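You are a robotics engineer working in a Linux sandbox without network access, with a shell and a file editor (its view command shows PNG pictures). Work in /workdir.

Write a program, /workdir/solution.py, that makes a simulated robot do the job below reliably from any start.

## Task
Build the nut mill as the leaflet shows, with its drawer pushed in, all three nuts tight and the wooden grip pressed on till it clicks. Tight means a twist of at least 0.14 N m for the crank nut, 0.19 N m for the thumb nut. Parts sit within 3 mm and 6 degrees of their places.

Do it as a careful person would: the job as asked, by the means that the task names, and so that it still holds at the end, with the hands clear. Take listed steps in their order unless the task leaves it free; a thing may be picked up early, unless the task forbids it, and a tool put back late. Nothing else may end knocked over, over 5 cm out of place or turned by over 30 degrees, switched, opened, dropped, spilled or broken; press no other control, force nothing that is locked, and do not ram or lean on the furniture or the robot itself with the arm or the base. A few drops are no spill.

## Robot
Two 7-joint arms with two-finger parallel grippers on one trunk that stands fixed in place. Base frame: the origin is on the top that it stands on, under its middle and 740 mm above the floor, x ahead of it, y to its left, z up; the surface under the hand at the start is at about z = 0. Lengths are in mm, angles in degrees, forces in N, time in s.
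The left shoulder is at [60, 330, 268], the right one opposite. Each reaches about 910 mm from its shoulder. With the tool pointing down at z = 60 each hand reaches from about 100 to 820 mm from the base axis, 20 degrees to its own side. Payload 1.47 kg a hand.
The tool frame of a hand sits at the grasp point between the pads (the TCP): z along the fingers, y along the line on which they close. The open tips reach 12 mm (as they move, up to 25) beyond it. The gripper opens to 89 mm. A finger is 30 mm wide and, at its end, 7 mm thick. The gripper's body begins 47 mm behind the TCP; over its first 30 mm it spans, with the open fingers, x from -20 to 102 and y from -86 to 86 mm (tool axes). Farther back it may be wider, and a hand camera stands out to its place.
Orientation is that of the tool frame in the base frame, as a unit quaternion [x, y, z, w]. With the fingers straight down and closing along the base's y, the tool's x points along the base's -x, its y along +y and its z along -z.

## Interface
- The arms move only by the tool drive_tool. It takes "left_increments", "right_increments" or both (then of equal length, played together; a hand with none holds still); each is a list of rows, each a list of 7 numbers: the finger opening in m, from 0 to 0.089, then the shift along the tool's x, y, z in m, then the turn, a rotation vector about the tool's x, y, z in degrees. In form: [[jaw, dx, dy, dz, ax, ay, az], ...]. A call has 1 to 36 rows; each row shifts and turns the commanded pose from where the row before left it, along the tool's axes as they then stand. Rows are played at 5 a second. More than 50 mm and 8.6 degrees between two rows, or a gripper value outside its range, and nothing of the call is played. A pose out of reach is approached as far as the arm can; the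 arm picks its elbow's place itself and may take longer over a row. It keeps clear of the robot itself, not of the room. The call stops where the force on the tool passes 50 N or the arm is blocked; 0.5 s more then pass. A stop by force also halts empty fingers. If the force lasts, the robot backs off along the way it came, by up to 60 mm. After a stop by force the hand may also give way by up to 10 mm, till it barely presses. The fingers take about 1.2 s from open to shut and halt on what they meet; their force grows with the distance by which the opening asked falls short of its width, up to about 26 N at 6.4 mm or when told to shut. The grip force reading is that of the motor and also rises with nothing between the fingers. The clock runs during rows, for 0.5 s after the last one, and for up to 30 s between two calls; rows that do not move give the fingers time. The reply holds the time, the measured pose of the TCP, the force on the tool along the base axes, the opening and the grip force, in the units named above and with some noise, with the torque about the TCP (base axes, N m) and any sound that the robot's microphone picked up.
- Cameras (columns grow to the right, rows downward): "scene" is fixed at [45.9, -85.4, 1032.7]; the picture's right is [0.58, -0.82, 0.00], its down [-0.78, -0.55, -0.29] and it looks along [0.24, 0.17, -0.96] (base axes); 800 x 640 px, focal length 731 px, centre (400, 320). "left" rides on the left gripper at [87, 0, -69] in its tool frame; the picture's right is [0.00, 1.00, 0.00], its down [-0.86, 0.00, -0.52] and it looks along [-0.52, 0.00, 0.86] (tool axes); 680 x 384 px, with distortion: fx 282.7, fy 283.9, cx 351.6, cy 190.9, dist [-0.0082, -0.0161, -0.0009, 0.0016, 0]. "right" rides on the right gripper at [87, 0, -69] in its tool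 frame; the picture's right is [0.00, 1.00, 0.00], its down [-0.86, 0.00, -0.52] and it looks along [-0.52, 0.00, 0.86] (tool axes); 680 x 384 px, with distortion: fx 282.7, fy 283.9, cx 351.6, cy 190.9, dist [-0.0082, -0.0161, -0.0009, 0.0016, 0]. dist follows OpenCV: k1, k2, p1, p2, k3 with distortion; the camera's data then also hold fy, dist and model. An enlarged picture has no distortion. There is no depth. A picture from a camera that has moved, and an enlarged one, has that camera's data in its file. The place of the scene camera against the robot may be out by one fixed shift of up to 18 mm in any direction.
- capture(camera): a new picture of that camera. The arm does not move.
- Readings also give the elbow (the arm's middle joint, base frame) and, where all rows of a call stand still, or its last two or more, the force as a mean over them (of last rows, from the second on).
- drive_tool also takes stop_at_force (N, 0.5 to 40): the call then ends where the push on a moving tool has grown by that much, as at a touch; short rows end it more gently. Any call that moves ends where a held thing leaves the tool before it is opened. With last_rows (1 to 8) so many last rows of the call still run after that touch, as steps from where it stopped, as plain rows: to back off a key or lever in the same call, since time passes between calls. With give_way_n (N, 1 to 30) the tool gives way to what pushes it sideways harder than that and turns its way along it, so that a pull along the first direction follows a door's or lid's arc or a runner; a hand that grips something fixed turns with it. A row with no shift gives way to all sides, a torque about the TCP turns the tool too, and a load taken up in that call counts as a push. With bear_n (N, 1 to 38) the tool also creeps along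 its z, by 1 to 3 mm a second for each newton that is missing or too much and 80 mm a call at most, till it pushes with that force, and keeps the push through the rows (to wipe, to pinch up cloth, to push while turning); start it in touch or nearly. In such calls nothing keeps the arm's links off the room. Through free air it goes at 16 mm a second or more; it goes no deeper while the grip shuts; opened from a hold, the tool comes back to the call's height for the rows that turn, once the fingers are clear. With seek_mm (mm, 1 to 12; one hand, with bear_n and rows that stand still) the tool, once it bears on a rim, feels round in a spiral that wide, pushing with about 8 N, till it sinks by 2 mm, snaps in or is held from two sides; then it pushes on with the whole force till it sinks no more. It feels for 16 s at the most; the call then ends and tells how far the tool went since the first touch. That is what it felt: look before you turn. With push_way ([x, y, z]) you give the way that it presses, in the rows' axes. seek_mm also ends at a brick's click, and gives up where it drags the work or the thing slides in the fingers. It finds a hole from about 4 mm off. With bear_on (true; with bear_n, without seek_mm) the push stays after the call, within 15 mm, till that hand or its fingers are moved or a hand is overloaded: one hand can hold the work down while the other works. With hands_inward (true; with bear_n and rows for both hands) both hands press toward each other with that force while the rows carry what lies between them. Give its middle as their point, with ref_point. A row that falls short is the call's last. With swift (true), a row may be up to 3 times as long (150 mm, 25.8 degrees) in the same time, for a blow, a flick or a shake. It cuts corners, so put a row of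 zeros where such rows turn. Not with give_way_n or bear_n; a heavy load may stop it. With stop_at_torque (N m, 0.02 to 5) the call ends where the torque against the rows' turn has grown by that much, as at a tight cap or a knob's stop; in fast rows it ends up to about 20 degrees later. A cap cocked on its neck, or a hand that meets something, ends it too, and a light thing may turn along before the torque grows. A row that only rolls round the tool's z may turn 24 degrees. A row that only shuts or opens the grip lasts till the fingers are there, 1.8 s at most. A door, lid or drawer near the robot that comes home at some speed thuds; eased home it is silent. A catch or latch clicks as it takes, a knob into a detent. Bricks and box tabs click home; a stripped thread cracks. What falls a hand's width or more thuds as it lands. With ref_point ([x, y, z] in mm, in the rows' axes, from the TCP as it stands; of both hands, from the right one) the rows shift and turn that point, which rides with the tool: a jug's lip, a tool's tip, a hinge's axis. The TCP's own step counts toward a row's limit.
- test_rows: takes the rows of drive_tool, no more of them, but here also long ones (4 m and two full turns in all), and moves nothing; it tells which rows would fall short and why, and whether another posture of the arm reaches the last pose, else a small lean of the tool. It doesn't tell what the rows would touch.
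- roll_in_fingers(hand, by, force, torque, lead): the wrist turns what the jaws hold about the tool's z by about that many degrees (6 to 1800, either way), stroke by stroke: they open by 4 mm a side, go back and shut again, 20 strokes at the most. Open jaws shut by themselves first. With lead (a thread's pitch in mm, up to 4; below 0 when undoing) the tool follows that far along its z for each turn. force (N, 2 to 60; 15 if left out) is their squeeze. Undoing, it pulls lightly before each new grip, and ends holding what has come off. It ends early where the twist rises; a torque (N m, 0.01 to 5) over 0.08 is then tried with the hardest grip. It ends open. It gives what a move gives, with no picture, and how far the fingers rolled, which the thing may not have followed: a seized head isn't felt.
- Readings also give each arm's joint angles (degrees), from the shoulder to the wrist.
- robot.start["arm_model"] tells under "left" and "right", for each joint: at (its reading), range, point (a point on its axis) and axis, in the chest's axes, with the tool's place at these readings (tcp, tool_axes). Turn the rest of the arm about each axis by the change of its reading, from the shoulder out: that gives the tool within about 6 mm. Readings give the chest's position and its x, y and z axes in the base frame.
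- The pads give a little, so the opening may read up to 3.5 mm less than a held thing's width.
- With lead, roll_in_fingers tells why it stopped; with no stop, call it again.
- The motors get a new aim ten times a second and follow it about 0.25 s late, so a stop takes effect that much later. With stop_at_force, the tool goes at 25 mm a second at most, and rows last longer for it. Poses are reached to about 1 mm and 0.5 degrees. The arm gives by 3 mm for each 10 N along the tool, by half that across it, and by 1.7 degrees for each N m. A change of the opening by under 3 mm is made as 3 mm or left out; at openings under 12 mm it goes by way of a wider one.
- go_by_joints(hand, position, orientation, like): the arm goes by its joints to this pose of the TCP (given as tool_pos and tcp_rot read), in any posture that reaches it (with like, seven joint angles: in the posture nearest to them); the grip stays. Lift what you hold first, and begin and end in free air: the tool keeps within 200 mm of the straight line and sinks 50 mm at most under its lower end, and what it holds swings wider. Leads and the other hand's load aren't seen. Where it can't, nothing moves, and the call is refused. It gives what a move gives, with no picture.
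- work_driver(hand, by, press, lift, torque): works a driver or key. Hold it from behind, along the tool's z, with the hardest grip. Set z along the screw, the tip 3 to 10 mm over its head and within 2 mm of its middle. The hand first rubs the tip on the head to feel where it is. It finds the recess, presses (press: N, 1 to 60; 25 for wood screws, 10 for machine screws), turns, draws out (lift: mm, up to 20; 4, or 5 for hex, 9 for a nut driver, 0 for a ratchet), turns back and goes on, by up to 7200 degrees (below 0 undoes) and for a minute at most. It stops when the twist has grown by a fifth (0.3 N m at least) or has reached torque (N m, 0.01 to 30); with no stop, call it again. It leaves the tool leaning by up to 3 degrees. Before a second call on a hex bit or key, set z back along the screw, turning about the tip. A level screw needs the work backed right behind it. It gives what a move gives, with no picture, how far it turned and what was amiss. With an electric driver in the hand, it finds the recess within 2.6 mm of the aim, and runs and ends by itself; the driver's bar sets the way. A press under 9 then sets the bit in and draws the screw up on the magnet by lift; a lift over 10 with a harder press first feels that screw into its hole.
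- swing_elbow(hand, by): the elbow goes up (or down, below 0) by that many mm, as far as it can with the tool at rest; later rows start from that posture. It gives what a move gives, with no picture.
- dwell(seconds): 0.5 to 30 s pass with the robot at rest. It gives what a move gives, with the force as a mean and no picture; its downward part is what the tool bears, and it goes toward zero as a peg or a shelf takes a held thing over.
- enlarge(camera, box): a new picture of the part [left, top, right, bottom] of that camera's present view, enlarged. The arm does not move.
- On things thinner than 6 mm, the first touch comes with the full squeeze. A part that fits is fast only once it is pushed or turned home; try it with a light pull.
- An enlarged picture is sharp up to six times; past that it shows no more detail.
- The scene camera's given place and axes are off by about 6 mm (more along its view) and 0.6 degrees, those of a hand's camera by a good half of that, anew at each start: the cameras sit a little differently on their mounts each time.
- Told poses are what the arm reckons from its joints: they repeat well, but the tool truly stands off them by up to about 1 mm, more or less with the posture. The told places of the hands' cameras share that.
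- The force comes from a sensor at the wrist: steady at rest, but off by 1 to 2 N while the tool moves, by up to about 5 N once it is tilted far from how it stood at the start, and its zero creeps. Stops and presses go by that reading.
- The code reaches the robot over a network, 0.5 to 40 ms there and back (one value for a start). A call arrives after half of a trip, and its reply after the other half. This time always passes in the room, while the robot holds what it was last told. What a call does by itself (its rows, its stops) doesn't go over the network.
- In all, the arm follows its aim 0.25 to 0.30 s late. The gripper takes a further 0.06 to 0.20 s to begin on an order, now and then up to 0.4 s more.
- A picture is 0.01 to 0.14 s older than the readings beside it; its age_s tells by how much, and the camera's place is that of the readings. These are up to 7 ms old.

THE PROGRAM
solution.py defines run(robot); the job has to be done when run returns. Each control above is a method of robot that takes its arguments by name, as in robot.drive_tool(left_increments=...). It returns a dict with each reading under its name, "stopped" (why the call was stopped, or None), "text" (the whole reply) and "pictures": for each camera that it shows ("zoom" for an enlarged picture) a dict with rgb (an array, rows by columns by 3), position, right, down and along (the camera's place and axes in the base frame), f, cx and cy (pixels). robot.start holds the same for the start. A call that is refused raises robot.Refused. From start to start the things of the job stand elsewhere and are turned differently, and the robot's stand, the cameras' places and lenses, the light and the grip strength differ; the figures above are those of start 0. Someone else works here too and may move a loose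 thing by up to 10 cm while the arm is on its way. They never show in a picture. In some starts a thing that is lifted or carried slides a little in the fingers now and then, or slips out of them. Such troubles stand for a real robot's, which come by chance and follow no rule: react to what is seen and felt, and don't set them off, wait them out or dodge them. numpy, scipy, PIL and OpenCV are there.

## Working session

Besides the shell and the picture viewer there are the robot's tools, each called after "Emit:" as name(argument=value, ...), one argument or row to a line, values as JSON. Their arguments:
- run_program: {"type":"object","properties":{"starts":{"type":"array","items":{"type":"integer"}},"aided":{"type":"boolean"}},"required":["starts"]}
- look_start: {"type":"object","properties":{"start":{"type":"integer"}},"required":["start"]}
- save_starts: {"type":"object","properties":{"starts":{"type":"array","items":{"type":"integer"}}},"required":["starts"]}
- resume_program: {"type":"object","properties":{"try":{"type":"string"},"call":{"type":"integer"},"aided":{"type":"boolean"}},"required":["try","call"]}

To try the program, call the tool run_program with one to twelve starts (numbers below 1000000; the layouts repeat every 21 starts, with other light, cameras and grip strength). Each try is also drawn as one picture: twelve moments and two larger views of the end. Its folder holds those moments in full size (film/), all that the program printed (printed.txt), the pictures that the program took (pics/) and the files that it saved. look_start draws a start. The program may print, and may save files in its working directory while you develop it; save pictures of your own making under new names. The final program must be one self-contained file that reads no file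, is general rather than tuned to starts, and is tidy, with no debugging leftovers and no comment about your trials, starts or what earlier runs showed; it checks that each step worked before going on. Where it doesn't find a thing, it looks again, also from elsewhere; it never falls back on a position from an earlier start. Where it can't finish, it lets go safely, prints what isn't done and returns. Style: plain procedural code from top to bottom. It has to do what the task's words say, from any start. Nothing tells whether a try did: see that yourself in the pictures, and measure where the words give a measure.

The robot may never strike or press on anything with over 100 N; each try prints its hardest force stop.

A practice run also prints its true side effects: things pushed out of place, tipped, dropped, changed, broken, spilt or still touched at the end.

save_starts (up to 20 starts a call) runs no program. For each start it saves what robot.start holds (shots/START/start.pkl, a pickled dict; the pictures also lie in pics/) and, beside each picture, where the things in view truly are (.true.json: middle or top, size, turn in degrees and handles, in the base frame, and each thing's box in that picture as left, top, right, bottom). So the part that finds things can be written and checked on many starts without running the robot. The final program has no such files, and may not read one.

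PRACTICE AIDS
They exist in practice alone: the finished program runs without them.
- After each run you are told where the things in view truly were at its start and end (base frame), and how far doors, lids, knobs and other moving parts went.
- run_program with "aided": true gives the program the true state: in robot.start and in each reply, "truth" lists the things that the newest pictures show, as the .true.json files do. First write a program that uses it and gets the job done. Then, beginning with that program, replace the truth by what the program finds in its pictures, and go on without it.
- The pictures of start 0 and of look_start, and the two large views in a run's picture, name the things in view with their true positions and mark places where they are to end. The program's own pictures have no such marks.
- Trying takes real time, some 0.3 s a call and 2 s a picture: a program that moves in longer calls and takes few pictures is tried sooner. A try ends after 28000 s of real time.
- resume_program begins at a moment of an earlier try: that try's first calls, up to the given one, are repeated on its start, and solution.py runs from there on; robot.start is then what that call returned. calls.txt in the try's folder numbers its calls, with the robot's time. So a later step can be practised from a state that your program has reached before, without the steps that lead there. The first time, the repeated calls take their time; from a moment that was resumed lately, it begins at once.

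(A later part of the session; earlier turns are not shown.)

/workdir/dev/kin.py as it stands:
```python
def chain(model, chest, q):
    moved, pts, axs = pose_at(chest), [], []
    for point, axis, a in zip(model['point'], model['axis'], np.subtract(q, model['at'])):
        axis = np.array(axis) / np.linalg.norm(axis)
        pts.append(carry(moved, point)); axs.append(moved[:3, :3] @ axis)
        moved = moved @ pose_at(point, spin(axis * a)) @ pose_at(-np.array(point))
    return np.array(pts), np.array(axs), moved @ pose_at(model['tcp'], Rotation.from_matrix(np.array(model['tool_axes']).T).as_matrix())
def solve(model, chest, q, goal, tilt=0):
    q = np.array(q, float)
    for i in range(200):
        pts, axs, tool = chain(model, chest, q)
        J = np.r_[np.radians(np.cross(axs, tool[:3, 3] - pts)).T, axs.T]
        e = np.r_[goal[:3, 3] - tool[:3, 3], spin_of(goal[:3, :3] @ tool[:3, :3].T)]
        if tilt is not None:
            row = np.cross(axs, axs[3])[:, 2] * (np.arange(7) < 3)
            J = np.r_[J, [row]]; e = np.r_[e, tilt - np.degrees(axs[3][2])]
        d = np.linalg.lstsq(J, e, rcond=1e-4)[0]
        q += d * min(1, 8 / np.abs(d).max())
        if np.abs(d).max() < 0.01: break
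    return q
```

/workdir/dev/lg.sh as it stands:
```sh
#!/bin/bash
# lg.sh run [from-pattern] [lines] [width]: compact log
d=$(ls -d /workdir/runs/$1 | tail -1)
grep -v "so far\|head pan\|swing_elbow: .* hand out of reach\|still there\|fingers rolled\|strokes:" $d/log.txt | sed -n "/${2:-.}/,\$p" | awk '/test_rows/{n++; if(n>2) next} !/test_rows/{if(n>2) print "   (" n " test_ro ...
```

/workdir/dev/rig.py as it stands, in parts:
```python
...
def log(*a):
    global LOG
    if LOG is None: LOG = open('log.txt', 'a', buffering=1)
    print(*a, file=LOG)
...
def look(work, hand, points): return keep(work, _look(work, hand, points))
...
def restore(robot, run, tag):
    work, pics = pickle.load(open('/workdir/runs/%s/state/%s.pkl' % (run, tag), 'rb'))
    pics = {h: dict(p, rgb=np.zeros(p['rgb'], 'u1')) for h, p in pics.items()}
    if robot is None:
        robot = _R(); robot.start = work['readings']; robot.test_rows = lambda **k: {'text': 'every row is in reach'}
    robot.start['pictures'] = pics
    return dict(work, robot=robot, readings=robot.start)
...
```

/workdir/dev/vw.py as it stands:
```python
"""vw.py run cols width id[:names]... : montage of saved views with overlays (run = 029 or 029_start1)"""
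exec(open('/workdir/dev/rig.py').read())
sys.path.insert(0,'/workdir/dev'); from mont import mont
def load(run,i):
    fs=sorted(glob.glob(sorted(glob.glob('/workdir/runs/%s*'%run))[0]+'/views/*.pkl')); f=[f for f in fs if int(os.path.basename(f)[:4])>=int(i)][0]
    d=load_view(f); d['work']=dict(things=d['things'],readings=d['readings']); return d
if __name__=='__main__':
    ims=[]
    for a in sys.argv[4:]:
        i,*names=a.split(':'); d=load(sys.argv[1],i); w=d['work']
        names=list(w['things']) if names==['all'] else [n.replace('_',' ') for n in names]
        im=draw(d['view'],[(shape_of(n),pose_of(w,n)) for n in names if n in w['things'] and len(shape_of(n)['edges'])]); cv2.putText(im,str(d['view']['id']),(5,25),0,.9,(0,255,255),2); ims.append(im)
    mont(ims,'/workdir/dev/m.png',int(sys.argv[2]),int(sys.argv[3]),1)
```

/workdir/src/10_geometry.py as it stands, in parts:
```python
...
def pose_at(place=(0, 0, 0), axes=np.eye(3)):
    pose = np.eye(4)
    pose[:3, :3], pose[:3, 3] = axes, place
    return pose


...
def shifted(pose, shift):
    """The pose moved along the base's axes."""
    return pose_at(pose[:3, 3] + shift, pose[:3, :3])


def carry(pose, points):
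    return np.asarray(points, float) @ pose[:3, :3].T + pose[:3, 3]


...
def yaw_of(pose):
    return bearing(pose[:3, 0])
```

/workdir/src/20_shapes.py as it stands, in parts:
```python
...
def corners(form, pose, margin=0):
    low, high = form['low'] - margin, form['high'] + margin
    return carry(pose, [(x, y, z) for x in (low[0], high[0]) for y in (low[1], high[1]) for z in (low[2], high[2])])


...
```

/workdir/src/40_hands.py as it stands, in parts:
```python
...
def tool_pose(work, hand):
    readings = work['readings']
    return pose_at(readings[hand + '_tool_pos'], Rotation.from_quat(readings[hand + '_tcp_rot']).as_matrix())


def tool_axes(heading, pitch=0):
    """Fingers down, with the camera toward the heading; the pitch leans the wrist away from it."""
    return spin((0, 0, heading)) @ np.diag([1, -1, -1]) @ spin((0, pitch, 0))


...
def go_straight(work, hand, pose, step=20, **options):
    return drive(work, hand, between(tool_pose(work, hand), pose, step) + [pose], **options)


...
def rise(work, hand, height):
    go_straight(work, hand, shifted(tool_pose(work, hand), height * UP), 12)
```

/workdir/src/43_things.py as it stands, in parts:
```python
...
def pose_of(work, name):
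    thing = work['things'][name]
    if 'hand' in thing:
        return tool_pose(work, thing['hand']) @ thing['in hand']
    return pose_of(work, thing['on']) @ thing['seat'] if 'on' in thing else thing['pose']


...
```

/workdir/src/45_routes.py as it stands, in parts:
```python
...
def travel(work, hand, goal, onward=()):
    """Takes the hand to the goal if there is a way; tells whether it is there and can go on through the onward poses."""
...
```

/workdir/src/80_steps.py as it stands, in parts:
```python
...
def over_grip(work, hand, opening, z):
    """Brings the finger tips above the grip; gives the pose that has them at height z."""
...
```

View /workdir/runs/035_start0/film.png

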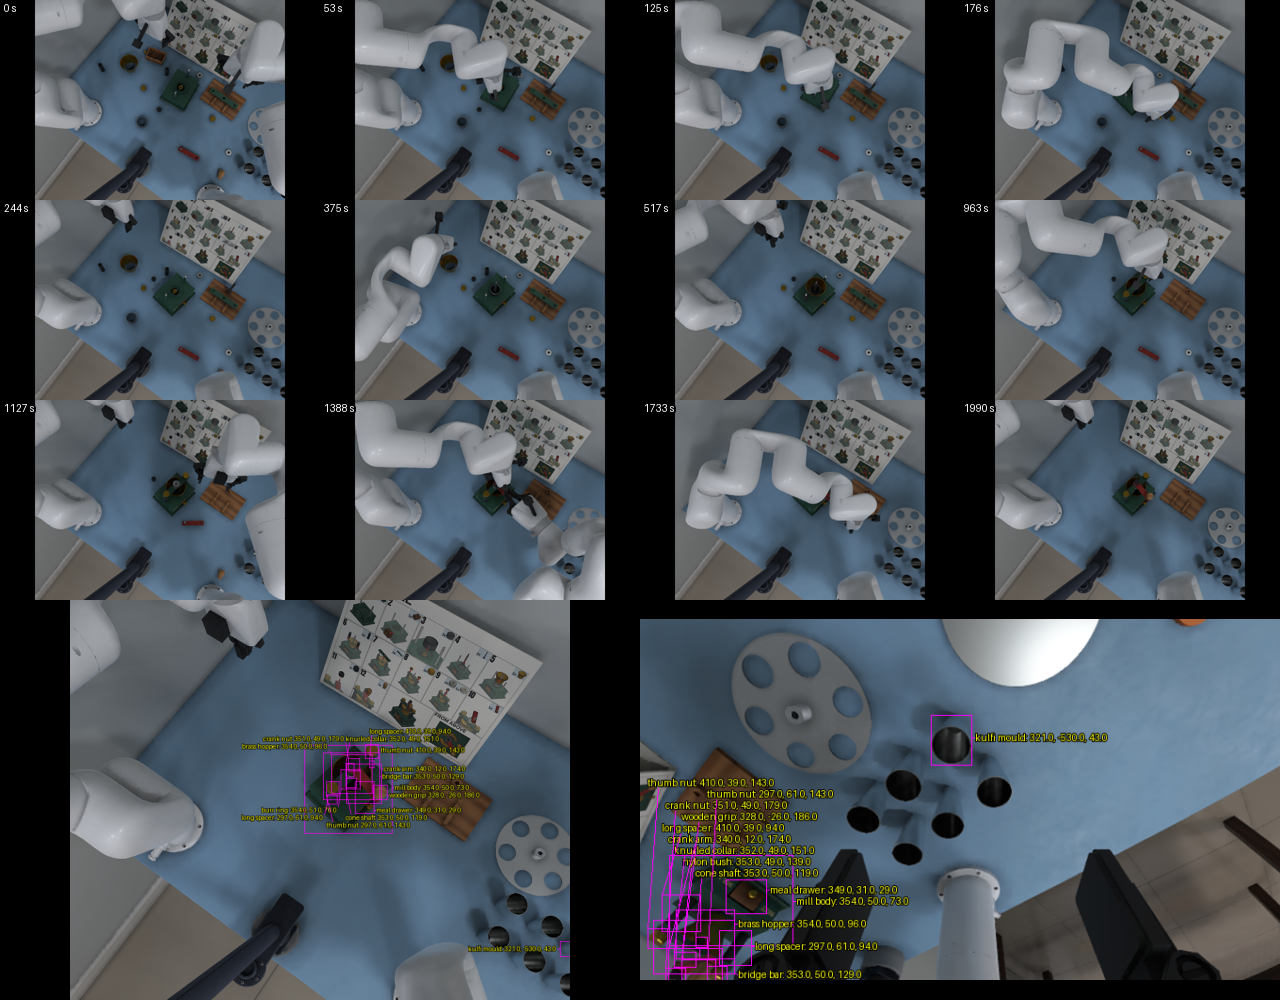

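```bash
cd /workdir && dev/lg.sh 035_start0 'STEP grip ' 400 170 | grep -v '^ *File\|~~\|\^\^\|no route\|refused' | head -50; grep -n -i "snap\|click" runs/035_start0/log.txt | head; ls runs/035_start0; grep -n "turned\|moving\|went" runs/035_start0/*.txt | grep -v log.txt | cut -c1-200 | head
```

```text
STEP grip 879 MB 292
 measure grip [150.1 -310.2 9.4] y7.6 t82.0 moved [0.5 0 0 ] -0.4 score ['0.50']
#909 gripped grip t1484 [177.2 -306. 33.4] h8 F [-0.2, 0.2, -0.1] op 26.0
 held grip [0.1 -0.1 0 ] 0.82
 slid? grip [0 0 0] [0 0 0] 0.66 [12.5 0.3 -6.3] [0.1 12. 0.1] 0.44 true [0.1 0.1 -0.1]
#921 set down grip short -0.2 t1501 [190.2 -190.5 30.2] h-90 F [0.1, -0.2, 1.3] op 26.0
 measure grip [191.1 -209.2 0 ] y-90.0 t0.0 moved [1.1 0.8 0 ] 0.0 score ['0.53']
#943 gripped grip t1585 [191.5 -208.4 47.5] h45 F [-0.1, -0.6, -0.7] op 26.0
 held grip [0.2 -0.1 0 ] 0.41
 slid? grip [0.4 -0.1 0.3] [0 -0.1 0 ] 0.65 [0.1 -0.2 0.9] [0.9 -0.4 -0.2] 0.87 true [-1.7 -0.3 1.1]
#952 set down grip short 0.8 t1594 [250.9 -149.7 48.4] h15 F [-1.0, -0.7, 0.0] op 25.6
 measure grip [247.9 -150.5 0 ] y-120.0 t0.0 moved [-2.1 -0.5 0 ] 0.0 score ['0.51']
#973 gripped grip t1621 [248. -150.6 43.9] h-75 F [-0.4, 0.2, 0.1] op 25.6
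 held grip [0.1 0 0 ] 0.41
 peek [-0.3 -0.5 -12.4]
 measure crank [351.6 49.2 156.9] y-107.6 t1.2 moved [-0.6 1.4 0.2] 0.2 score ['0.69']
 slid? grip [0 0 0] [0 0 0] 0.81 [-0.3 0 0.3] [0.1 -0.1 0 ] 0.80 true [-0.9 -0.2 0.5]
#987 down grip short 15.8 t1633 [328.4 -23.4 229.7] h-32 F [-0.4, 0.3, 2.6] op 25.6
 slid? grip [-0.1 0 -0.2] [0 0.1 0 ] 0.53 [0 0 -0.1] [-0.1 2.7 0 ] 0.78 true [-0.8 0.5 -0.2]
 slid? grip [0 0 0] [0 0 0] 0.81 [0 0 0.1] [-0.1 0.1 0 ] 0.80 true [-0.6 0.2 -0.5]
#997 set down grip short -0.5 t1642 [331.1 -146.5 43.4] h-45 F [-0.2, 0.0, 0.7] op 25.6
 measure grip [330.9 -145.4 0 ] y-90.0 t0.0 moved [0.9 -0.4 0 ] 0.0 score ['0.57']
#1014 gripped grip t1660 [331. -145.8 44.2] h-60 F [-0.1, 0.3, 0.4] op 25.6
 held grip [-0.1 0 0 ] 0.42
 peek [-0.1 -0.2 -12.6]
 measure crank [351.8 49.4 157.2] y-107.1 t2.1 moved [0.2 0.2 0.3] 0.5 score ['0.69']
 slid? grip [-0.3 0.2 -0.3] [0.1 0.1 0 ] 0.52 [-0.8 -0.2 -0.4] [1.8 -0.9 0 ] 0.86 true [-2.7 0.2 0.1]
 slid? grip [0 0 0] [0 0 0] 0.84 [-0.1 0 0.1] [0.1 -0.1 0 ] 0.84 true [-1.6 -0.4 -0.3]
#1030 set down grip short -0.3 t1674 [295.5 -139.8 43.4] h-30 F [-0.3, 0.3, 0.7] op 25.6
 measure grip [294.1 -139.9 0 ] y-60.0 t0.0 moved [-0.9 0.1 0 ] 0.0 score ['0.51']
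#1047 gripped grip t1692 [293.7 -139.5 44.5] h-60 F [-0.3, 0.3, 0.2] op 25.6
 held grip [0 -0.1 0 ] 0.48
 peek [0.3 -0.3 -12.4]
 measure crank [351.7 49.8 157.3] y-106.9 t2.3 moved [-0.1 0.3 0.1] 0.2 score ['0.72']
 slid? grip [0 0.1 0 ] [0 0 0] 0.82 [0 0.1 0 ] [-0.1 -0.1 0 ] 0.81 true [-1.3 -0.3 -0.2]
#1061 down grip short 15.0 t1704 [329.5 -23.6 229.7] h-32 F [-0.3, 0.8, 2.5] op 25.6
 slid? grip [-0.2 0 -0.2] [0 0.1 0 ] 0.49 [0.2 0.1 -0.1] [-0.2 3.5 0 ] 0.82 true [-0.7 -0.3 -0.4]
 slid? grip [0.1 0 0 ] [0 0 0] 0.82 [-0.1 -0.1 0.1] [0.1 0.2 0 ] 0.83 true [-1.6 0 -0.2]
#1075 set down grip short -0.7 t1716 [330.6 -145.5 43.9] h-60 F [-0.1, 0.2, 0.5] op 25.6
 measure grip [330.3 -144.8 0 ] y-60.0 t0.0 moved [0.3 0.2 0 ] 0.0 score ['0.57']
#1092 gripped grip t1733 [330.1 -144.9 43.7] h-60 F [-0.3, 0.4, 0.1] op 25.6
 held grip [0.1 -0.2 0 ] 0.47
 peek [-0.1 -0.5 -12.1]
 measure crank [351.2 49.5 157.1] y-105.4 t2.3 moved [-0.5 -0.3 -0.2] 1.5 score ['0.68']
 slid? grip [0 0 0] [0 0 0] 0.83 [0 0.1 0 ] [-0.4 0 0 ] 0.82 true [-1.2 0.8 -0.2]
#1106 down grip short -1.5 t1746 [330.9 -23.5 212.3] h-31 F [-0.5, -0.5, 2.1] op 25.6
 seated grip [-1. -1.8 -1.6] tilt 0.0 0.35 1.00
CHECKPOINT step14 call 1109
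STEP press_grip 1109 MB 292
#1113 pressed 6.7 t1754 [331.6 -26. 225.7] h-60 F [-0.8, -0.3, 11.0] op 0.0
411:MISHAP the grip does not click
424:MISHAP the grip does not click
437:MISHAP the grip does not click
450:MISHAP the grip does not click
463:MISHAP the grip does not click
calls.txt
film
film.png
log.txt
pics
printed.txt
solution.py
state
views
```

```bash
cd /workdir && dev/lg.sh 035_start0 'STEP press_grip' 16 170 | grep -v '^ *File\|~~\|\^\^\|no route\|refused'; grep -n "pressed" runs/035_start0/log.txt | cut -c1-120; sed -n 1100,1125p runs/035_start0/calls.txt | cut -c1-200; grep -n -i "snap\|pressed\|down grip\|touch" runs/02[56]*/log.txt | head -20 | cut -c1-220
```

```text
STEP press_grip 1109 MB 292
#1113 pressed 6.7 t1754 [331.6 -26. 225.7] h-60 F [-0.8, -0.3, 11.0] op 0.0
#1117 pressed 7.2 t1759 [332.2 -26. 226.2] h-60 F [-0.9, 0.4, 9.7] op 0.0
MISHAP the grip does not click
CHECKPOINT mishap1118 call 1118
STEP make_safe 1118 MB 292
STEP survey 1119 MB 292
STEP press_grip 1188 MB 292
#1193 pressed 6.7 t1811 [331.5 -26.2 225.8] h-60 F [-0.6, 0.2, 10.2] op 0.0
#1197 pressed 6.4 t1816 [331.8 -25.1 225.4] h-60 F [-0.7, 0.3, 11.1] op 0.0
MISHAP the grip does not click
CHECKPOINT mishap1198 call 1198
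409:#1113 pressed 6.7 t1754 [331.6 -26.  225.7] h-60 F [-0.8, -0.3, 11.0] op 0.0 cpu197
410:#1117 pressed 7.2 t1759 [332.2 -26.  226.2] h-60 F [-0.9, 0.4, 9.7] op 0.0 cpu197
422:#1193 pressed 6.7 t1811 [331.5 -26.2 225.8] h-60 F [-0.6, 0.2, 10.2] op 0.0 cpu202
423:#1197 pressed 6.4 t1816 [331.8 -25.1 225.4] h-60 F [-0.7, 0.3, 11.1] op 0.0 cpu202
435:#1273 pressed 6.5 t1869 [333.  -24.9 225.5] h-60 F [-0.9, 0.4, 10.2] op 0.0 cpu208
436:#1277 pressed 6.5 t1874 [333.  -24.9 225.5] h-60 F [-0.7, 0.5, 9.7] op 0.0 cpu208
448:#1350 pressed 7.0 t1920 [331.1 -25.7 226. ] h-60 F [-0.6, 0.2, 9.6] op 0.0 cpu213
449:#1354 pressed 6.4 t1925 [332.1 -25.6 225.4] h-60 F [-0.9, -0.1, 11.0] op 0.0 cpu213
461:#1429 pressed 6.7 t1977 [331.9 -25.8 225.7] h-60 F [-0.8, 0.4, 10.3] op 0.0 cpu219
462:#1433 pressed 6.5 t1981 [332.  -25.6 225.5] h-60 F [-0.7, 0.2, 10.8] op 0.0 cpu219
1100 1739.4 s drive_tool
1101 1740.4 s drive_tool
1102 1741.3 s drive_tool
1103 1742.3 s drive_tool
1104 1743.2 s drive_tool
1105 1743.3 s enlarge
1106 1745.6 s drive_tool
1107 1747.0 s drive_tool
1108 1748.5 s drive_tool
1109 1748.5 s enlarge
1110 1750.1 s go_by_joints
1111 1751.7 s drive_tool
1112 1751.7 s test_rows
1113 1754.0 s drive_tool
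1114 1755.4 s drive_tool
1115 1756.3 s go_by_joints
1116 1756.3 s test_rows
1117 1758.7 s drive_tool
1118 1760.0 s drive_tool
1119 1764.0 s drive_tool
1120 1765.5 s go_by_joints
1121 1766.8 s go_by_joints
1122 1769.2 s go_by_joints
1123 1771.5 s go_by_joints
1124 1774.0 s drive_tool
1125 1774.1 s enlarge
runs/025_start10/log.txt:15:#563 touch t1076 [461.4 170.4 195.2] h8.5 F [1.0, 1.0, 0.2] T [0.09, -0.16, -0.08] op 25.6 27.8
runs/025_start10/log.txt:23:CHECKPOINT grip pressed call 570
runs/026_start10/log.txt:18:   #580 drive_tool: heard: snap
runs/026_start10/log.txt:40:heard: snap
runs/026_start10/log.txt:42:CHECKPOINT pressed call 581
```

```bash
cd /workdir && cut -c1-200 runs/026_start10/log.txt | head -45; cut -c1-200 runs/025_start10/log.txt | sed -n 12,24p; cat runs/026_start10/solution.py | head -40; ls runs/026_start10
```

```text
18 [460.4 170.  204.9] [0.9, 0.7, -1.0] [0.05, -0.09, -0.1] 25.6
19 [460.4 170.  203.9] [1.1, 0.7, -0.9] [0.06, -0.09, -0.08] 25.6
20 [460.4 170.  203.9] [1.2, 0.6, -1.1] [0.05, -0.12, -0.09] 25.6
21 [460.4 170.  201.2] [1.3, 0.9, -0.9] [0.05, -0.09, -0.14] 25.6
22 [460.4 170.  201.3] [1.0, 0.6, -0.9] [0.06, -0.1, -0.09] 25.6
23 [460.4 170.2 200.4] [1.4, 0.6, -0.9] [0.05, -0.09, -0.09] 25.6
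24 [460.4 170.3 199.4] [1.2, 0.6, -1.0] [0.06, -0.11, -0.1] 25.6
25 [460.5 170.7 198. ] [1.2, 0.2, -0.8] [0.05, -0.11, -0.11] 25.6
26 [460.4 170.5 196.8] [1.1, 0.1, -1.3] [0.06, -0.14, -0.06] 25.6
27 [459.8 170.3 195.9] [1.2, 1.5, -0.7] [0.07, -0.09, -0.08] 25.6
28 [461.  170.2 195.5] [0.2, 2.6, -0.1] [0.12, -0.08, 0.01] 25.6
29 [460.6 170.1 195.1] [0.8, 2.8, 1.0] [0.14, -0.12, 0.0] 25.6
30 [460.9 169.9 194.3] [0.4, 2.9, 4.9] [0.16, -0.18, -0.04] 25.6
31 [460.9 169.4 194. ] [0.7, 3.0, 7.7] [0.12, -0.23, -0.05] 25.6
32 [460.9 169.3 193.6] [1.4, 1.9, 11.4] [0.05, -0.26, -0.1] 25.6
33 [461.5 169.1 191.8] [1.2, 0.5, 14.0] [0.03, -0.31, -0.09] 25.6
34 [460.6 169.1 189.3] [1.9, -0.6, 13.9] [0.04, -0.34, -0.07] 25.6
   #580 drive_tool: heard: snap
35 [460.5 169.2 188.2] [3.0, -2.2, 13.0] [0.02, -0.33, -0.19] 25.6
time: 1090.5
left_tool_pos: [460.5, 169.2, 188.2]
left_tcp_rot: [0.75, 0.017, 0.662, -0.006]
left_wrist_force: [3.0, -2.2, 13.0]
left_wrist_torque: [0.02, -0.33, -0.19]
left_opening: 25.6
left_grip_force: 28.1
left_joint angles: [63.0, -11.2, -22.5, 165.1, -132.7, 67.7, 159.3]
left_elbow: [73.9, 347.9, 565.1]
right_tool_pos: [348.4, -249.8, 278.6]
right_tcp_rot: [1.0, 0.001, 0.004, -0.001]
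right_wrist_force: [0.2, -0.1, 0.5]
right_wrist_torque: [0.04, 0.0, 0.0]
right_opening: 25.6
right_grip_force: 0.1
right_joint angles: [-11.4, -38.9, 20.7, 140.1, 13.2, 76.8, 2.0]
right_elbow: [-79.0, -283.0, 526.9]
left joints allow a turn about the tool's z of: [330.0, -10.0]
chest position: [0.2, 0.1, 268.0]
chest axes: [[1.0, 0.0, 0.0002], [0.0, 1.0, 0.0001], [-0.0002, -0.0001, 1.0]]
heard: snap
['stopped', 'text', 'time', 'left_tool_pos', 'left_tcp_rot', 'left_wrist_force', 'left_wrist_torque', 'left_opening', 'left_grip_force', 'left_joint angles', 'left_elbow', 'right_tool_pos', 'right_tcp
CHECKPOINT pressed call 581
crank [453.73 243.17 159.5 ] y-72.8 t0.0 0.4819019408547791
CHECKPOINT grip over call 562
short -0.7464616342253514
#563 touch t1076 [461.4 170.4 195.2] h8.5 F [1.0, 1.0, 0.2] T [0.09, -0.16, -0.08] op 25.6 27.8
CHECKPOINT grip on call 564
short -2.991363781392492
#565 press t1077 [461.8 169.6 192.9] h13.0 F [0.6, 1.2, -0.9] T [0.06, -0.11, -0.1] op 25.6 27.9
short -2.792681247021271
#567 press t1078 [463.1 170.  192.9] h14.3 F [0.6, 2.0, 1.4] T [0.05, -0.13, -0.04] op 25.6 27.8
short -5.168984828049288
#569 press t1080 [462.8 169.1 190.4] h11.1 F [0.8, 4.9, 13.5] T [0.05, -0.34, -0.06] op 25.6 28.2
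CHECKPOINT grip pressed call 570
exec(open('/workdir/dev/rig.py').read()); exec(open('/workdir/dev/exp.py').read())
def run(robot):
    work=restore(robot,'025_start10','grip over'); L='left'; R='right'; T=work['things']
    def go():
        p=tool_pose(work,L)
        for d in list(range(18,36,1)):
            go_straight(work,L,shifted(p,-d*UP)); r=work['readings']; log(d,tool_pose(work,L)[:3,3],r['left_wrist_force'],r['left_wrist_torque'],r['left_opening'])
            if r['left_wrist_force'][2]>30: break
        log(r['text']); log(list(r.keys()))
        look(work,L,corners(SHAPES['grip'],pose_of(work,'grip'),25))
        checkpoint(work,'pressed')
    guarded(work,go)
calls.txt
film
film.png
log.txt
pics
printed.txt
solution.py
state
views
```

```bash
cd /workdir && cat dev/exp.py; cat > solution.py <<'E'
exec(open('/workdir/dev/rig.py').read()); exec(open('/workdir/dev/exp.py').read())
def run(robot):
    work=restore(robot,'035_start0','step14'); L='left'; R='right'; T=work['things']
    def tr():
        log([(o['name'],o['centre'],o.get('size')) for o in work['truth'] if o['name'] in ('wooden grip','crank arm','crank nut','knurled collar','nylon bush')])
    def go():
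        crank=pose_of(work,'crank'); hub=carry(crank,(38,0,10))
        work['jaw'][R]=89
        for h in (20,35,5):
            p=pose_at(hub,tool_axes(yaw_of(crank)+90+h+0,60))@pose_at((-10,0,-110))
            if travel(work,R,p): break
        else:
            for h in (20,35,5,-20,50):
                p=pose_at(hub,tool_axes(yaw_of(crank)+180-h,60))@pose_at((-10,0,-110))
                if travel(work,R,p): break
        box=corners(SHAPES['crank'],crank,20)
        look(work,R,box); tr()
        pose=over_grip(work,L,0,194); p=shifted(pose,14*UP); go_straight(work,L,p)
        for d in range(1,26,1):
            go_straight(work,L,shifted(p,-d*UP)); r=work['readings']; log(d,tool_pose(work,L)[:3,3],r['left_wrist_force'],r['left_wrist_torque'])
            if d%6==0: look(work,R,box); tr()
            if r['left_wrist_force'][2]>36: break
        look(work,R,box); tr()
        rise(work,L,40); look(work,R,box); tr()
    guarded(work,go)
E
```

```text
exec(open('/workdir/dev/rig.py').read())
exec(open('/workdir/dev/kin.py').read())
def run(robot):
    work = begin(robot); h = 'left'; model = robot.start['arm_model'][h]; chest = robot.start['chest position']
    def st(tag): log(tag, work['readings']['time'], work['readings'][h + '_joint angles'], work['readings'][h + '_elbow'], work['readings'][h + '_tool_pos'])
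    def to(goal, tag, tilt=0):
        q = solve(model, chest, work['readings'][h + '_joint angles'], goal, tilt)
        call(work, 'go_by_joints', hand=h, position=goal[:3, 3].tolist(), orientation=Rotation.from_matrix(goal[:3, :3]).as_quat().tolist(), like=np.round(q, 2).tolist()); st(tag)
    to(pose_at((416, 500, 300), tool_axes(20)), 'a')
    to(pose_at((450, 350, 260), tool_axes(0)), 'b')
    for a in (24, 24, -24, -24, -24, 24):
        call(work, 'drive_tool', left_increments=[[0.089, 0, 0, 0, 0, 0, a]] * 3); st('roll %d' % (3 * a))
    for by in (60, 150, 400):
        try:
            r = call(work, 'roll_in_fingers', hand=h, by=by, lead=1.25, torque=0.3); st('rif %d' % by)
        except robot.Refused as e: log(e)
    S = np.array([60, 330, 0.]); b = -50
    to(pose_at((400, 200, 260), tool_axes(100)), 'b')
    for jaw in (37, 60):
      set_jaw(work, h, jaw)
      for roll, pitch, z in [(170, 30, 25), (170, 45, 25), (170, 60, 20), (170, 75, 20), (170, 60, 60), (170, 75, 60), (170, 75, 120), (150, 45, 25), (150, 60, 20), (150, 75, 20), (135, 60, 20), (170, 15, 25), (170, 0, 25), (135, 0, 25), (90, 0, 25)]:
            out = spin((0, 0, b)) @ (1, 0, 0)
            poses = [pose_at(S + out * 300 + z * UP + 60 * UP, tool_axes(b + roll, pitch)), pose_at(S + out * 280 + z * UP, tool_axes(b + roll, pitch)), pose_at(S + out * 60 + z * UP, tool_axes(b + roll, pitch))]
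            r = _call(work, 'test_rows', left_increments=rows_through(work, h, poses))
            log('T', jaw, roll, pitch, z, r['text'][27:130])
```

Emit:
resume_program(
  try="035_start0",
  call=1109,
  aided=true,
)

```text
start 0: the program crashed; ended at 1597 s after 0 calls; force stops 0; side effects: none; picture: runs/036_start0/film.png
truly, at the start (base frame, mm): mill body middle [384.0, 38.0, 73.0], turned 4.0 degrees; meal drawer middle [465.0, 241.0, 19.0], turned -169.0 degrees; burr ring middle [161.0, 97.0, 12.0], turned -43.0 degrees; cone shaft middle [509.0, -151.0, 73.0], turned -93.0 degrees; brass hopper middle [354.0, 307.0, 26.0], turned -76.0 degrees; bridge bar middle [464.0, -149.0, 23.0], turned -93.0 degrees; nylon bush middle [268.0, -291.0, 5.0], turned 171.0 degrees; knurled collar middle [505.0, 3.0, 8.0], turned -168.0 degrees; crank arm middle [166.0, -150.0, 16.0], turned 95.0 degrees; long spacer middle [266.0, 409.0, 30.0], turned 86.0 degrees; long spacer middle [425.0, 140.0, 30.0], turned 161.0 degrees; wooden grip middle [170.0, -308.0, 12.0], turned -109.0 degrees; crank nut middle [255.0, 68.0, 9.0], turned -21.0 degrees; thumb nut middle [357.0, -156.0, 9.0], turned -173.0 degrees; thumb nut middle [299.0, 187.0, 9.0], turned 154.0 degrees; parts board middle [467.0, -149.0, 9.0], turned -93.0 degrees
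truly, at the end (base frame, mm): mill body middle [353.0, 50.0, 73.0], turned -11.0 degrees; meal drawer middle [349.0, 30.0, 29.0], turned -11.0 degrees; burr ring middle [354.0, 50.0, 76.0], turned -53.0 degrees; cone shaft middle [353.0, 50.0, 119.0], turned -103.0 degrees; brass hopper middle [354.0, 49.0, 96.0], turned -128.0 degrees; bridge bar middle [353.0, 50.0, 129.0], turned -12.0 degrees; nylon bush middle [353.0, 50.0, 139.0], turned 97.0 degrees; knurled collar middle [353.0, 50.0, 151.0], turned -60.0 degrees; crank arm middle [473.0, 100.0, 16.0], turned 157.0 degrees; long spacer middle [411.0, 38.0, 94.0], turned 63.0 degrees; long spacer middle [296.0, 60.0, 94.0], turned -121.0 degrees; wooden grip middle [-10.0, -147.0, 12.0], turned -39.0 degrees; crank nut middle [309.0, 269.0, 11.0], turned 117.0 degrees; thumb nut middle [296.0, 61.0, 143.0], turned 125.0 degrees; thumb nut middle [410.0, 39.0, 143.0], turned -118.0 degrees; kulfi mould middle [321.0, -530.0, 43.0], turned 90.0 degrees
Traceback (most recent call last):
  File "solution.py", line 25, in run
    guarded(work,go)
    ^^^^^^^
NameError: name 'guarded' is not defined
```

```bash
cd /workdir; python dev/vw.py 035_start0 2 800 868:crank_nut 879:crank 1098:crank 1109:grip
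```

```text
(no output)
```

View /workdir/dev/m.png

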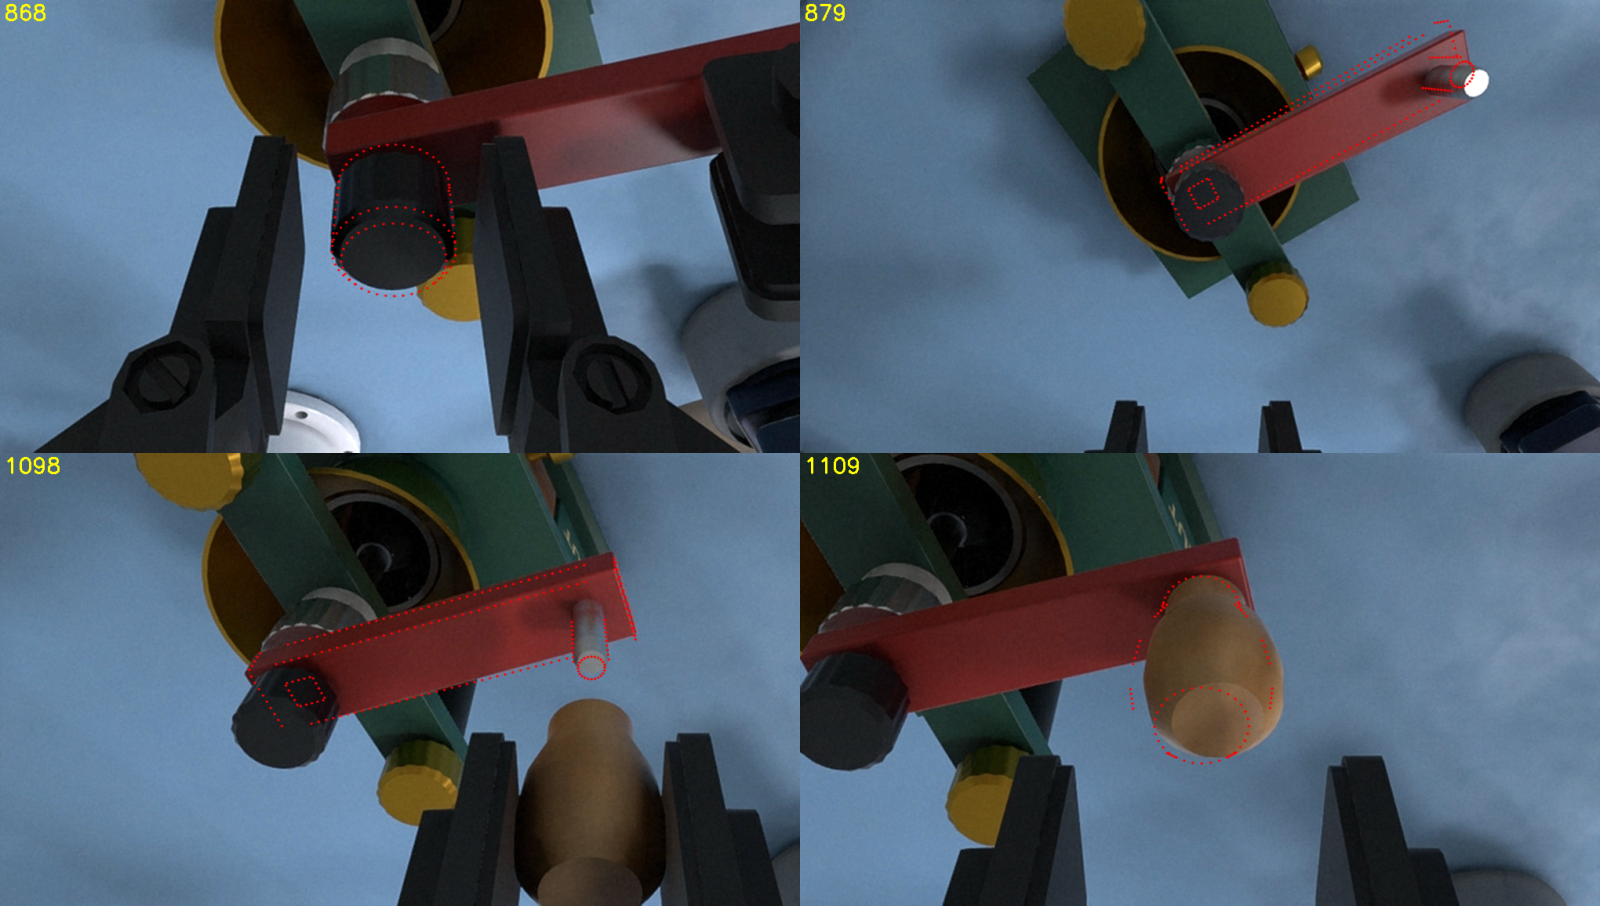

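```bash
cd /workdir && f() { dev/lg.sh 035_start$1 "$2" 2000 ${4:-150} | grep -v '^ *File\|~~\|\^\^\|no route left .320. 560' | head -$3; }; echo == 15; f 15 'STEP fit_drawer' 22; echo == 10; f 10 'STEP thumb nut 1' 30; echo == 3; f 3 'STEP bar' 60
```

```text
== 15
STEP fit_drawer 98 MB 287
 plan [] to [327.7 438.2 0 ] y-75.4 t0.0 blockers ['crank']
 no route left [185.9 426. 81.6] y28.4 t179.5
 no route left [161.2 412.7 81.6] y28.4 t179.5
 measure crank [210.5 439.7 0.4] y-151.4 t0.4 moved [-0.2 0.5 0.4] 0.2 score ['0.81']
#109 gripped crank t105 [187. 427.2 30.7] h-151 F [0.2, -0.3, 0.5] op 20.1
 held crank [0 -0.1 0 ] 0.68
 slid? crank [0 0 0] [0 0 -0.1] 0.88 [0.1 0 -0.1] [-0.2 0.1 -0.1] 0.89 true [0.6 -0.2 0.6]
#119 set down crank short 1.1 t120 [259.9 146.5 31.3] h-90 F [-0.2, -0.1, -1.3] op 20.1
 plan [] to [327.7 438.2 0 ] y-75.4 t0.0 blockers []
 measure drawer [253.3 661.2 0 ] y1.8 t0.0 moved [0.1 0.3 0 ] -0.2 score ['0.42', '0.08']
#137 gripped drawer t142 [253.5 643.1 36.4] h92 F [-0.1, 0.1, 0.1] op 55.1
 held drawer [0.1 0 0 ] 0.38
 test_rows: (row 2: joint 2, 4 at its end (1 is at the shoulder); short by 18.0 mm and 0.0 degrees; another posture of the arm reaches the last pose)
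 test_rows: (row 2: joint 2, 4 at its end (1 is at the shoulder); short by 19.0 mm and 0.0 degrees; another posture of the arm reaches the last pose)
MISHAP there is no way to carry the drawer
CHECKPOINT mishap145 call 145
STEP make_safe 145 MB 287
 slid? drawer [0 0.1 -0.1] [0 0.1 0 ] 0.69 [0.1 0.2 -0.2] [-0.1 0.2 0.1] 0.69 true [-2.1 1.9 -0.7]
 slid? drawer [0 0.1 0.1] [0 0.1 0 ] 0.69 [0 0.1 0.2] [-0.2 0.2 0.1] 0.70 true [-6.4 1.7 -0.8]
#154 set down drawer short 0.4 t161 [173.5 576.4 36.8] h30 F [-0.5, -0.3, -0.4] op 55.1
STEP survey 156 MB 287
== 10
STEP thumb nut 1 573 MB 270
 no route left [237.8 358.1 67.3] y-90.0 t180.0
 refused left [237.8 358.1 102.9] y120.0 t180.0 [-45.5 -75.9 47.6 178. 47.2 77.3 76.1] for [237.8 358.1 67.3] y120.0 t180.0
 no route left [237.8 358.1 67.3] y-105.0 t180.0
 refused left [237.8 358.1 112.4] y105.0 t180.0 [-40.5 -72.4 39.8 177.7 39.4 74.2 66.1] for [237.8 358.1 67.3] y105.0 t180.0
 no route left [237.8 358.1 67.3] y-75.0 t180.0
 measure thumb nut 1 [237.7 358.6 0 ] y0.0 t0.0 moved [0 0.5 0 ] 0.0 score ['0.56']
#601 gripped thumb nut 1 t698 [237.5 358.9 29.1] h135 F [0.2, 0.1, 1.1] op 25.9
 held thumb nut 1 [0 0.1 0 ] 0.59
 refused left [425.6 289.9 297. ] y105.6 t111.7 [27.6 -60.2 -22.4 171.6 71.9 5.5 65.2] for [443.5 303. 224.2] y-37.4 t179.7
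 refused left [491.5 283.2 320. ] y67.6 t115.2 [42.4 -45.5 -32.5 158.1 62.5 0.8 20.5] for [425.3 279.2 224.1] y-37.4 t179.7
 refused left [497. 295.5 322.5] y71.2 t115.4 [41. -44.4 -32.4 157.1 62.5 0.7 24.2] for [443.5 303.1 224.2] y-22.4 t179.7
 refused left [487.8 321.4 296.8] y83.1 t116.2 [44.6 -47.4 -36.5 159.5 70.3 -6.9 28.5] for [454.9 330.9 224.3] y-22.4 t179.7
 refused left [497. 295.9 323.9] y82.3 t115.4 [40.6 -44.4 -32. 157.1 62.5 0.8 44.2] for [443.4 303.4 224.2] y37.6 t179.7
 refused left [492.1 301.6 320.9] y82.1 t115.1 [39.5 -45.7 -32.1 158.2 62.5 0.9 43. ] for [425.1 327.2 224.3] y37.6 t179.7
 refused left [497.1 295.2 321.8] y66.5 t115.4 [41.2 -44.4 -32.6 157.1 62.5 0.7 14.2] for [443.5 302.9 224.2] y-52.4 t179.7
 refused left [489.9 283.9 318.9] y65.2 t115.2 [42.2 -45.9 -32.5 158.4 62.5 0.9 15.3] for [419.7 284.6 224.1] y-52.4 t179.7
 refused left [497.1 295.9 324.1] y85.8 t115.3 [40.6 -44.4 -32. 157.1 62.5 0.8 49.2] for [443.3 303.5 224.2] y52.6 t179.7
 refused left [490.4 298.4 320.3] y85.3 t115.0 [39.8 -46. -32.1 158.5 62.5 1. 48.3] for [419.5 321.7 224.3] y52.6 t179.7
 refused left [485.4 311.7 294.7] y76.2 t116.1 [45.9 -47.9 -36.7 160. 70.3 -6.9 18.3] for [443.4 302.9 224.2] y-67.4 t179.7
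 refused left [488.8 285.4 318.2] y63.0 t115.1 [41.9 -46.2 -32.6 158.7 62.5 1. 10. ] for [415.7 291.3 224.1] y-67.4 t179.7
 refused left [459.6 299. 287.4] y77.2 t115.9 [38.1 -51.9 -32.3 166. 62.5 -0.6 33.9] for [325.3 350.2 59.2] y15.0 t179.7
 refused left [459.7 298.6 286.5] y62.5 t116.0 [38.4 -51.9 -32.6 166. 62.4 -0.6 3.9] for [325.2 349.7 59.2] y-75.0 t179.7
 refused left [483.9 346.1 292.9] y83.1 t118.2 [34.6 -45.1 -32.2 161.2 62.5 -2.6 30.4] for [400.3 420.2 59.2] y15.0 t179.7
 refused left [483.9 345.8 292.1] y77.8 t118.2 [34.8 -45.1 -32.5 161.2 62.5 -2.6 20.4] for [400.3 420. 59.2] y-15.0 t179.7
 refused left [483.5 356.7 282.1] y98.8 t118.6 [40.5 -45.9 -35.9 160.6 70.3 -9.5 41.8] for [450.2 430.3 59.2] y45.0 t179.7
 refused left [483.7 354.7 278.4] y84.2 t118.9 [41.5 -46. -36.9 160.6 70.3 -9.5 19.3] for [450.3 429.8 59.2] y-45.0 t179.7
 refused left [447.9 235.3 287.3] y61.9 t115.7 [47.2 -52.4 -32.4 166.3 62.5 -0.4 22.9] for [300.3 229.8 59.2] y-45.0 t179.7
 refused left [447.9 235.2 287. ] y57.2 t115.7 [47.3 -52.4 -32.5 166.3 62.4 -0.4 12.9] for [300.2 229.7 59.2] y-75.0 t179.7
 refused left [483.1 340. 272.5] y81.2 t118.6 [40.5 -47. -40.6 162. 58.4 -2.1 31.1] for [370.3 460.2 59.2] y15.0 t179.7
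== 3
STEP bar 441 MB 291
 measure bar [433.6 -141.3 18. ] y-97.2 t0.0 moved [-0.6 -1.1 0 ] -0.3 score ['0.81']
#456 gripped bar t560 [434.3 -141.6 44.7] h83 F [0.2, -0.1, -0.7] op 24.2
 held bar [0 -0.5 0 ] 0.69
 peek [0.4 30.4 -11.4]
 measure body [479.3 372.8 0 ] y-4.5 t0.0 moved [0.9 -0.3 0 ] 0.1 score ['0.30']
 slid? bar [0 -0.1 0 ] [0 0 0.1] 0.17 [0.2 0 3.7] [0.2 0.2 -0.1] 0.68 true [-0.2 0.6 3.4]
 slid? bar [0 0 0] [0 0 0] 0.67 [-0.1 0 0.4] [-0.1 -0.3 0 ] 0.69 true [-0.3 0.3 -0.1]
#479 set down bar short 0.5 t586 [428.8 195. 31. ] h-30 F [0.1, 0.1, -2.3] op 24.2
 measure bar [429.8 195.6 0 ] y149.7 t0.0 moved [-0.2 0.6 0 ] -0.3 score ['0.68']
#496 gripped bar t603 [430. 195.2 25.8] h-30 F [0.3, 0.1, -0.6] op 24.2
 held bar [0.2 -0.3 0 ] 0.58
 peek [-0.2 29. -12.3]
 measure body [479.3 372.7 0 ] y-4.8 t0.0 moved [0 -0.1 0 ] -0.3 score ['0.30']
 slid? bar [0 0.1 -0.1] [0 -0.1 -0.1] 0.69 [0.1 0.1 -0.2] [0 0 -0.1] 0.69 true [-0.9 0 -0.1]
#510 down bar short 5.7 t619 [479.2 372.6 155.5] h-5 F [0.5, 0.0, -2.7] op 24.2
 slid? bar [0.1 0 0 ] [0 -0.1 0 ] 0.27 [-0.1 -0.1 -0.8] [0 -3.5 0 ] 0.49 true [-0.2 0 -0.5]
MISHAP there is no place to set the bar down
CHECKPOINT mishap518 call 518
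STEP make_safe 518 MB 291
 slid? bar [0.1 0 -0.1] [0 -0.2 0 ] 0.65 [0.1 0 0.4] [0.1 -0.7 0 ] 0.71 true [-0.4 0.3 1. ]
MISHAP there is no place to set the bar down
CHECKPOINT mishap520 call 520
STEP survey 520 MB 291
 no route left [363.2 563.4 300. ] y23.0 t158.8
 no route left [351.3 562.3 300. ] y29.6 t175.2
STEP bar 586 MB 291
 peek [0.9 30.7 -11.9]
 measure body [479.2 372.7 0 ] y-4.6 t0.0 moved [0.2 0.4 0 ] -0.2 score ['0.31']
 slid? bar [0.1 0 0 ] [0 0 0] 0.39 [-1.3 0.2 2.5] [0 -0.3 -0.1] 0.70 true [-2.1 0.8 2.6]
 slid? bar [0 0 0] [0 0 -0.1] 0.62 [-0.2 0 0.4] [-0.2 -0.7 0 ] 0.66 true [-0.2 -0.1 0.6]
#598 set down bar short 1.3 t680 [430.3 194.9 28.8] h-30 F [0.1, 0.0, -2.7] op 24.2
 measure bar [430.4 195.6 0 ] y149.6 t0.0 moved [0.4 0.6 0 ] -0.4 score ['0.68']
#606 gripped bar t688 [430.1 195.3 26. ] h-30 F [0.4, -0.2, -0.1] op 24.2
 held bar [-0.1 -0.3 0 ] 0.62
 peek [0.4 31.1 -11.7]
 measure body [479.4 372.6 0 ] y-4.6 t0.0 moved [0.2 -0.1 0 ] 0.0 score ['0.31']
 slid? bar [0 -0.1 0 ] [0 0 0] 0.61 [0.2 -0.1 -0.4] [0 0.3 0 ] 0.62 true [-0.3 0.3 -0.1]
#620 down bar short 10.3 t706 [479.4 371.9 160.4] h-5 F [-0.1, 0.0, -3.0] op 24.2
 slid? bar [0 -0.1 -0.1] [0 -0.1 0 ] 0.52 [0.2 -0.1 -0.5] [0 0.2 0.1] 0.55 true [0.2 0.4 0.3]
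#628 down bar short 0.2 t713 [478.8 371.7 150.2] h-4 F [0.5, 0.4, 2.6] op 24.2
 seated bar [-0.1 -0.4 1.3] tilt 0.0 0.61 1.00
CHECKPOINT step7 call 631
STEP thumb nut 1 631 MB 291
 measure thumb nut 1 [431.1 42.1 0 ] y0 t0.0 moved [0.7 0.1 0 ] 0.0 score ['0.57']
#647 gripped thumb nut 1 t734 [430.9 41.8 28.7] h-45 F [0.0, 0.3, -0.8] op 26.1
 held thumb nut 1 [-0.1 -0.3 0 ] 0.50
 peek [-0.2 0.8 -44.6]
 aim post [420.3 377. 0 ] y-4.6 t0.0 moved [-1.3 -0.3 0 ] 0.0 0.97
 slid? thumb nut 1 [0 0 0] [0 0 0] 0.75 [-8.5 0 7. ] [-0.1 -8. 0 ] 0.58 true [-0.4 0.3 0.2]
#661 down thumb nut 1 short -2.3 t748 [420.8 376.7 170.5] h11 F [0.3, 0.1, -0.4] op 26.1
 #662 roll_in_fingers: the left forearm leant on something, up to 524 N
 #662 roll_in_fingers: stopped: the arm was blocked (forearm on something outside); 
#662 rolled t756 [416.1 376.9 168.3] h177 F [-2.9, 2.2, 2.7] op 25.4
 seated thumb nut 1 [-0.1 -0.9 6.5] tilt 0.0 0.53 1.00
 #664 drive_tool: the left forearm leant on something, up to 53 N
 #664 drive_tool: stopped in row 2 (left hand): the arm was blocked (forearm on something outside); 
 #665 drive_tool: the left forearm leant on something, up to 43 N
 #665 drive_tool: stopped in row 2 (left hand): the arm was blocked (forearm on something outside); 
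 #666 drive_tool: the left forearm leant on something, up to 46 N
```

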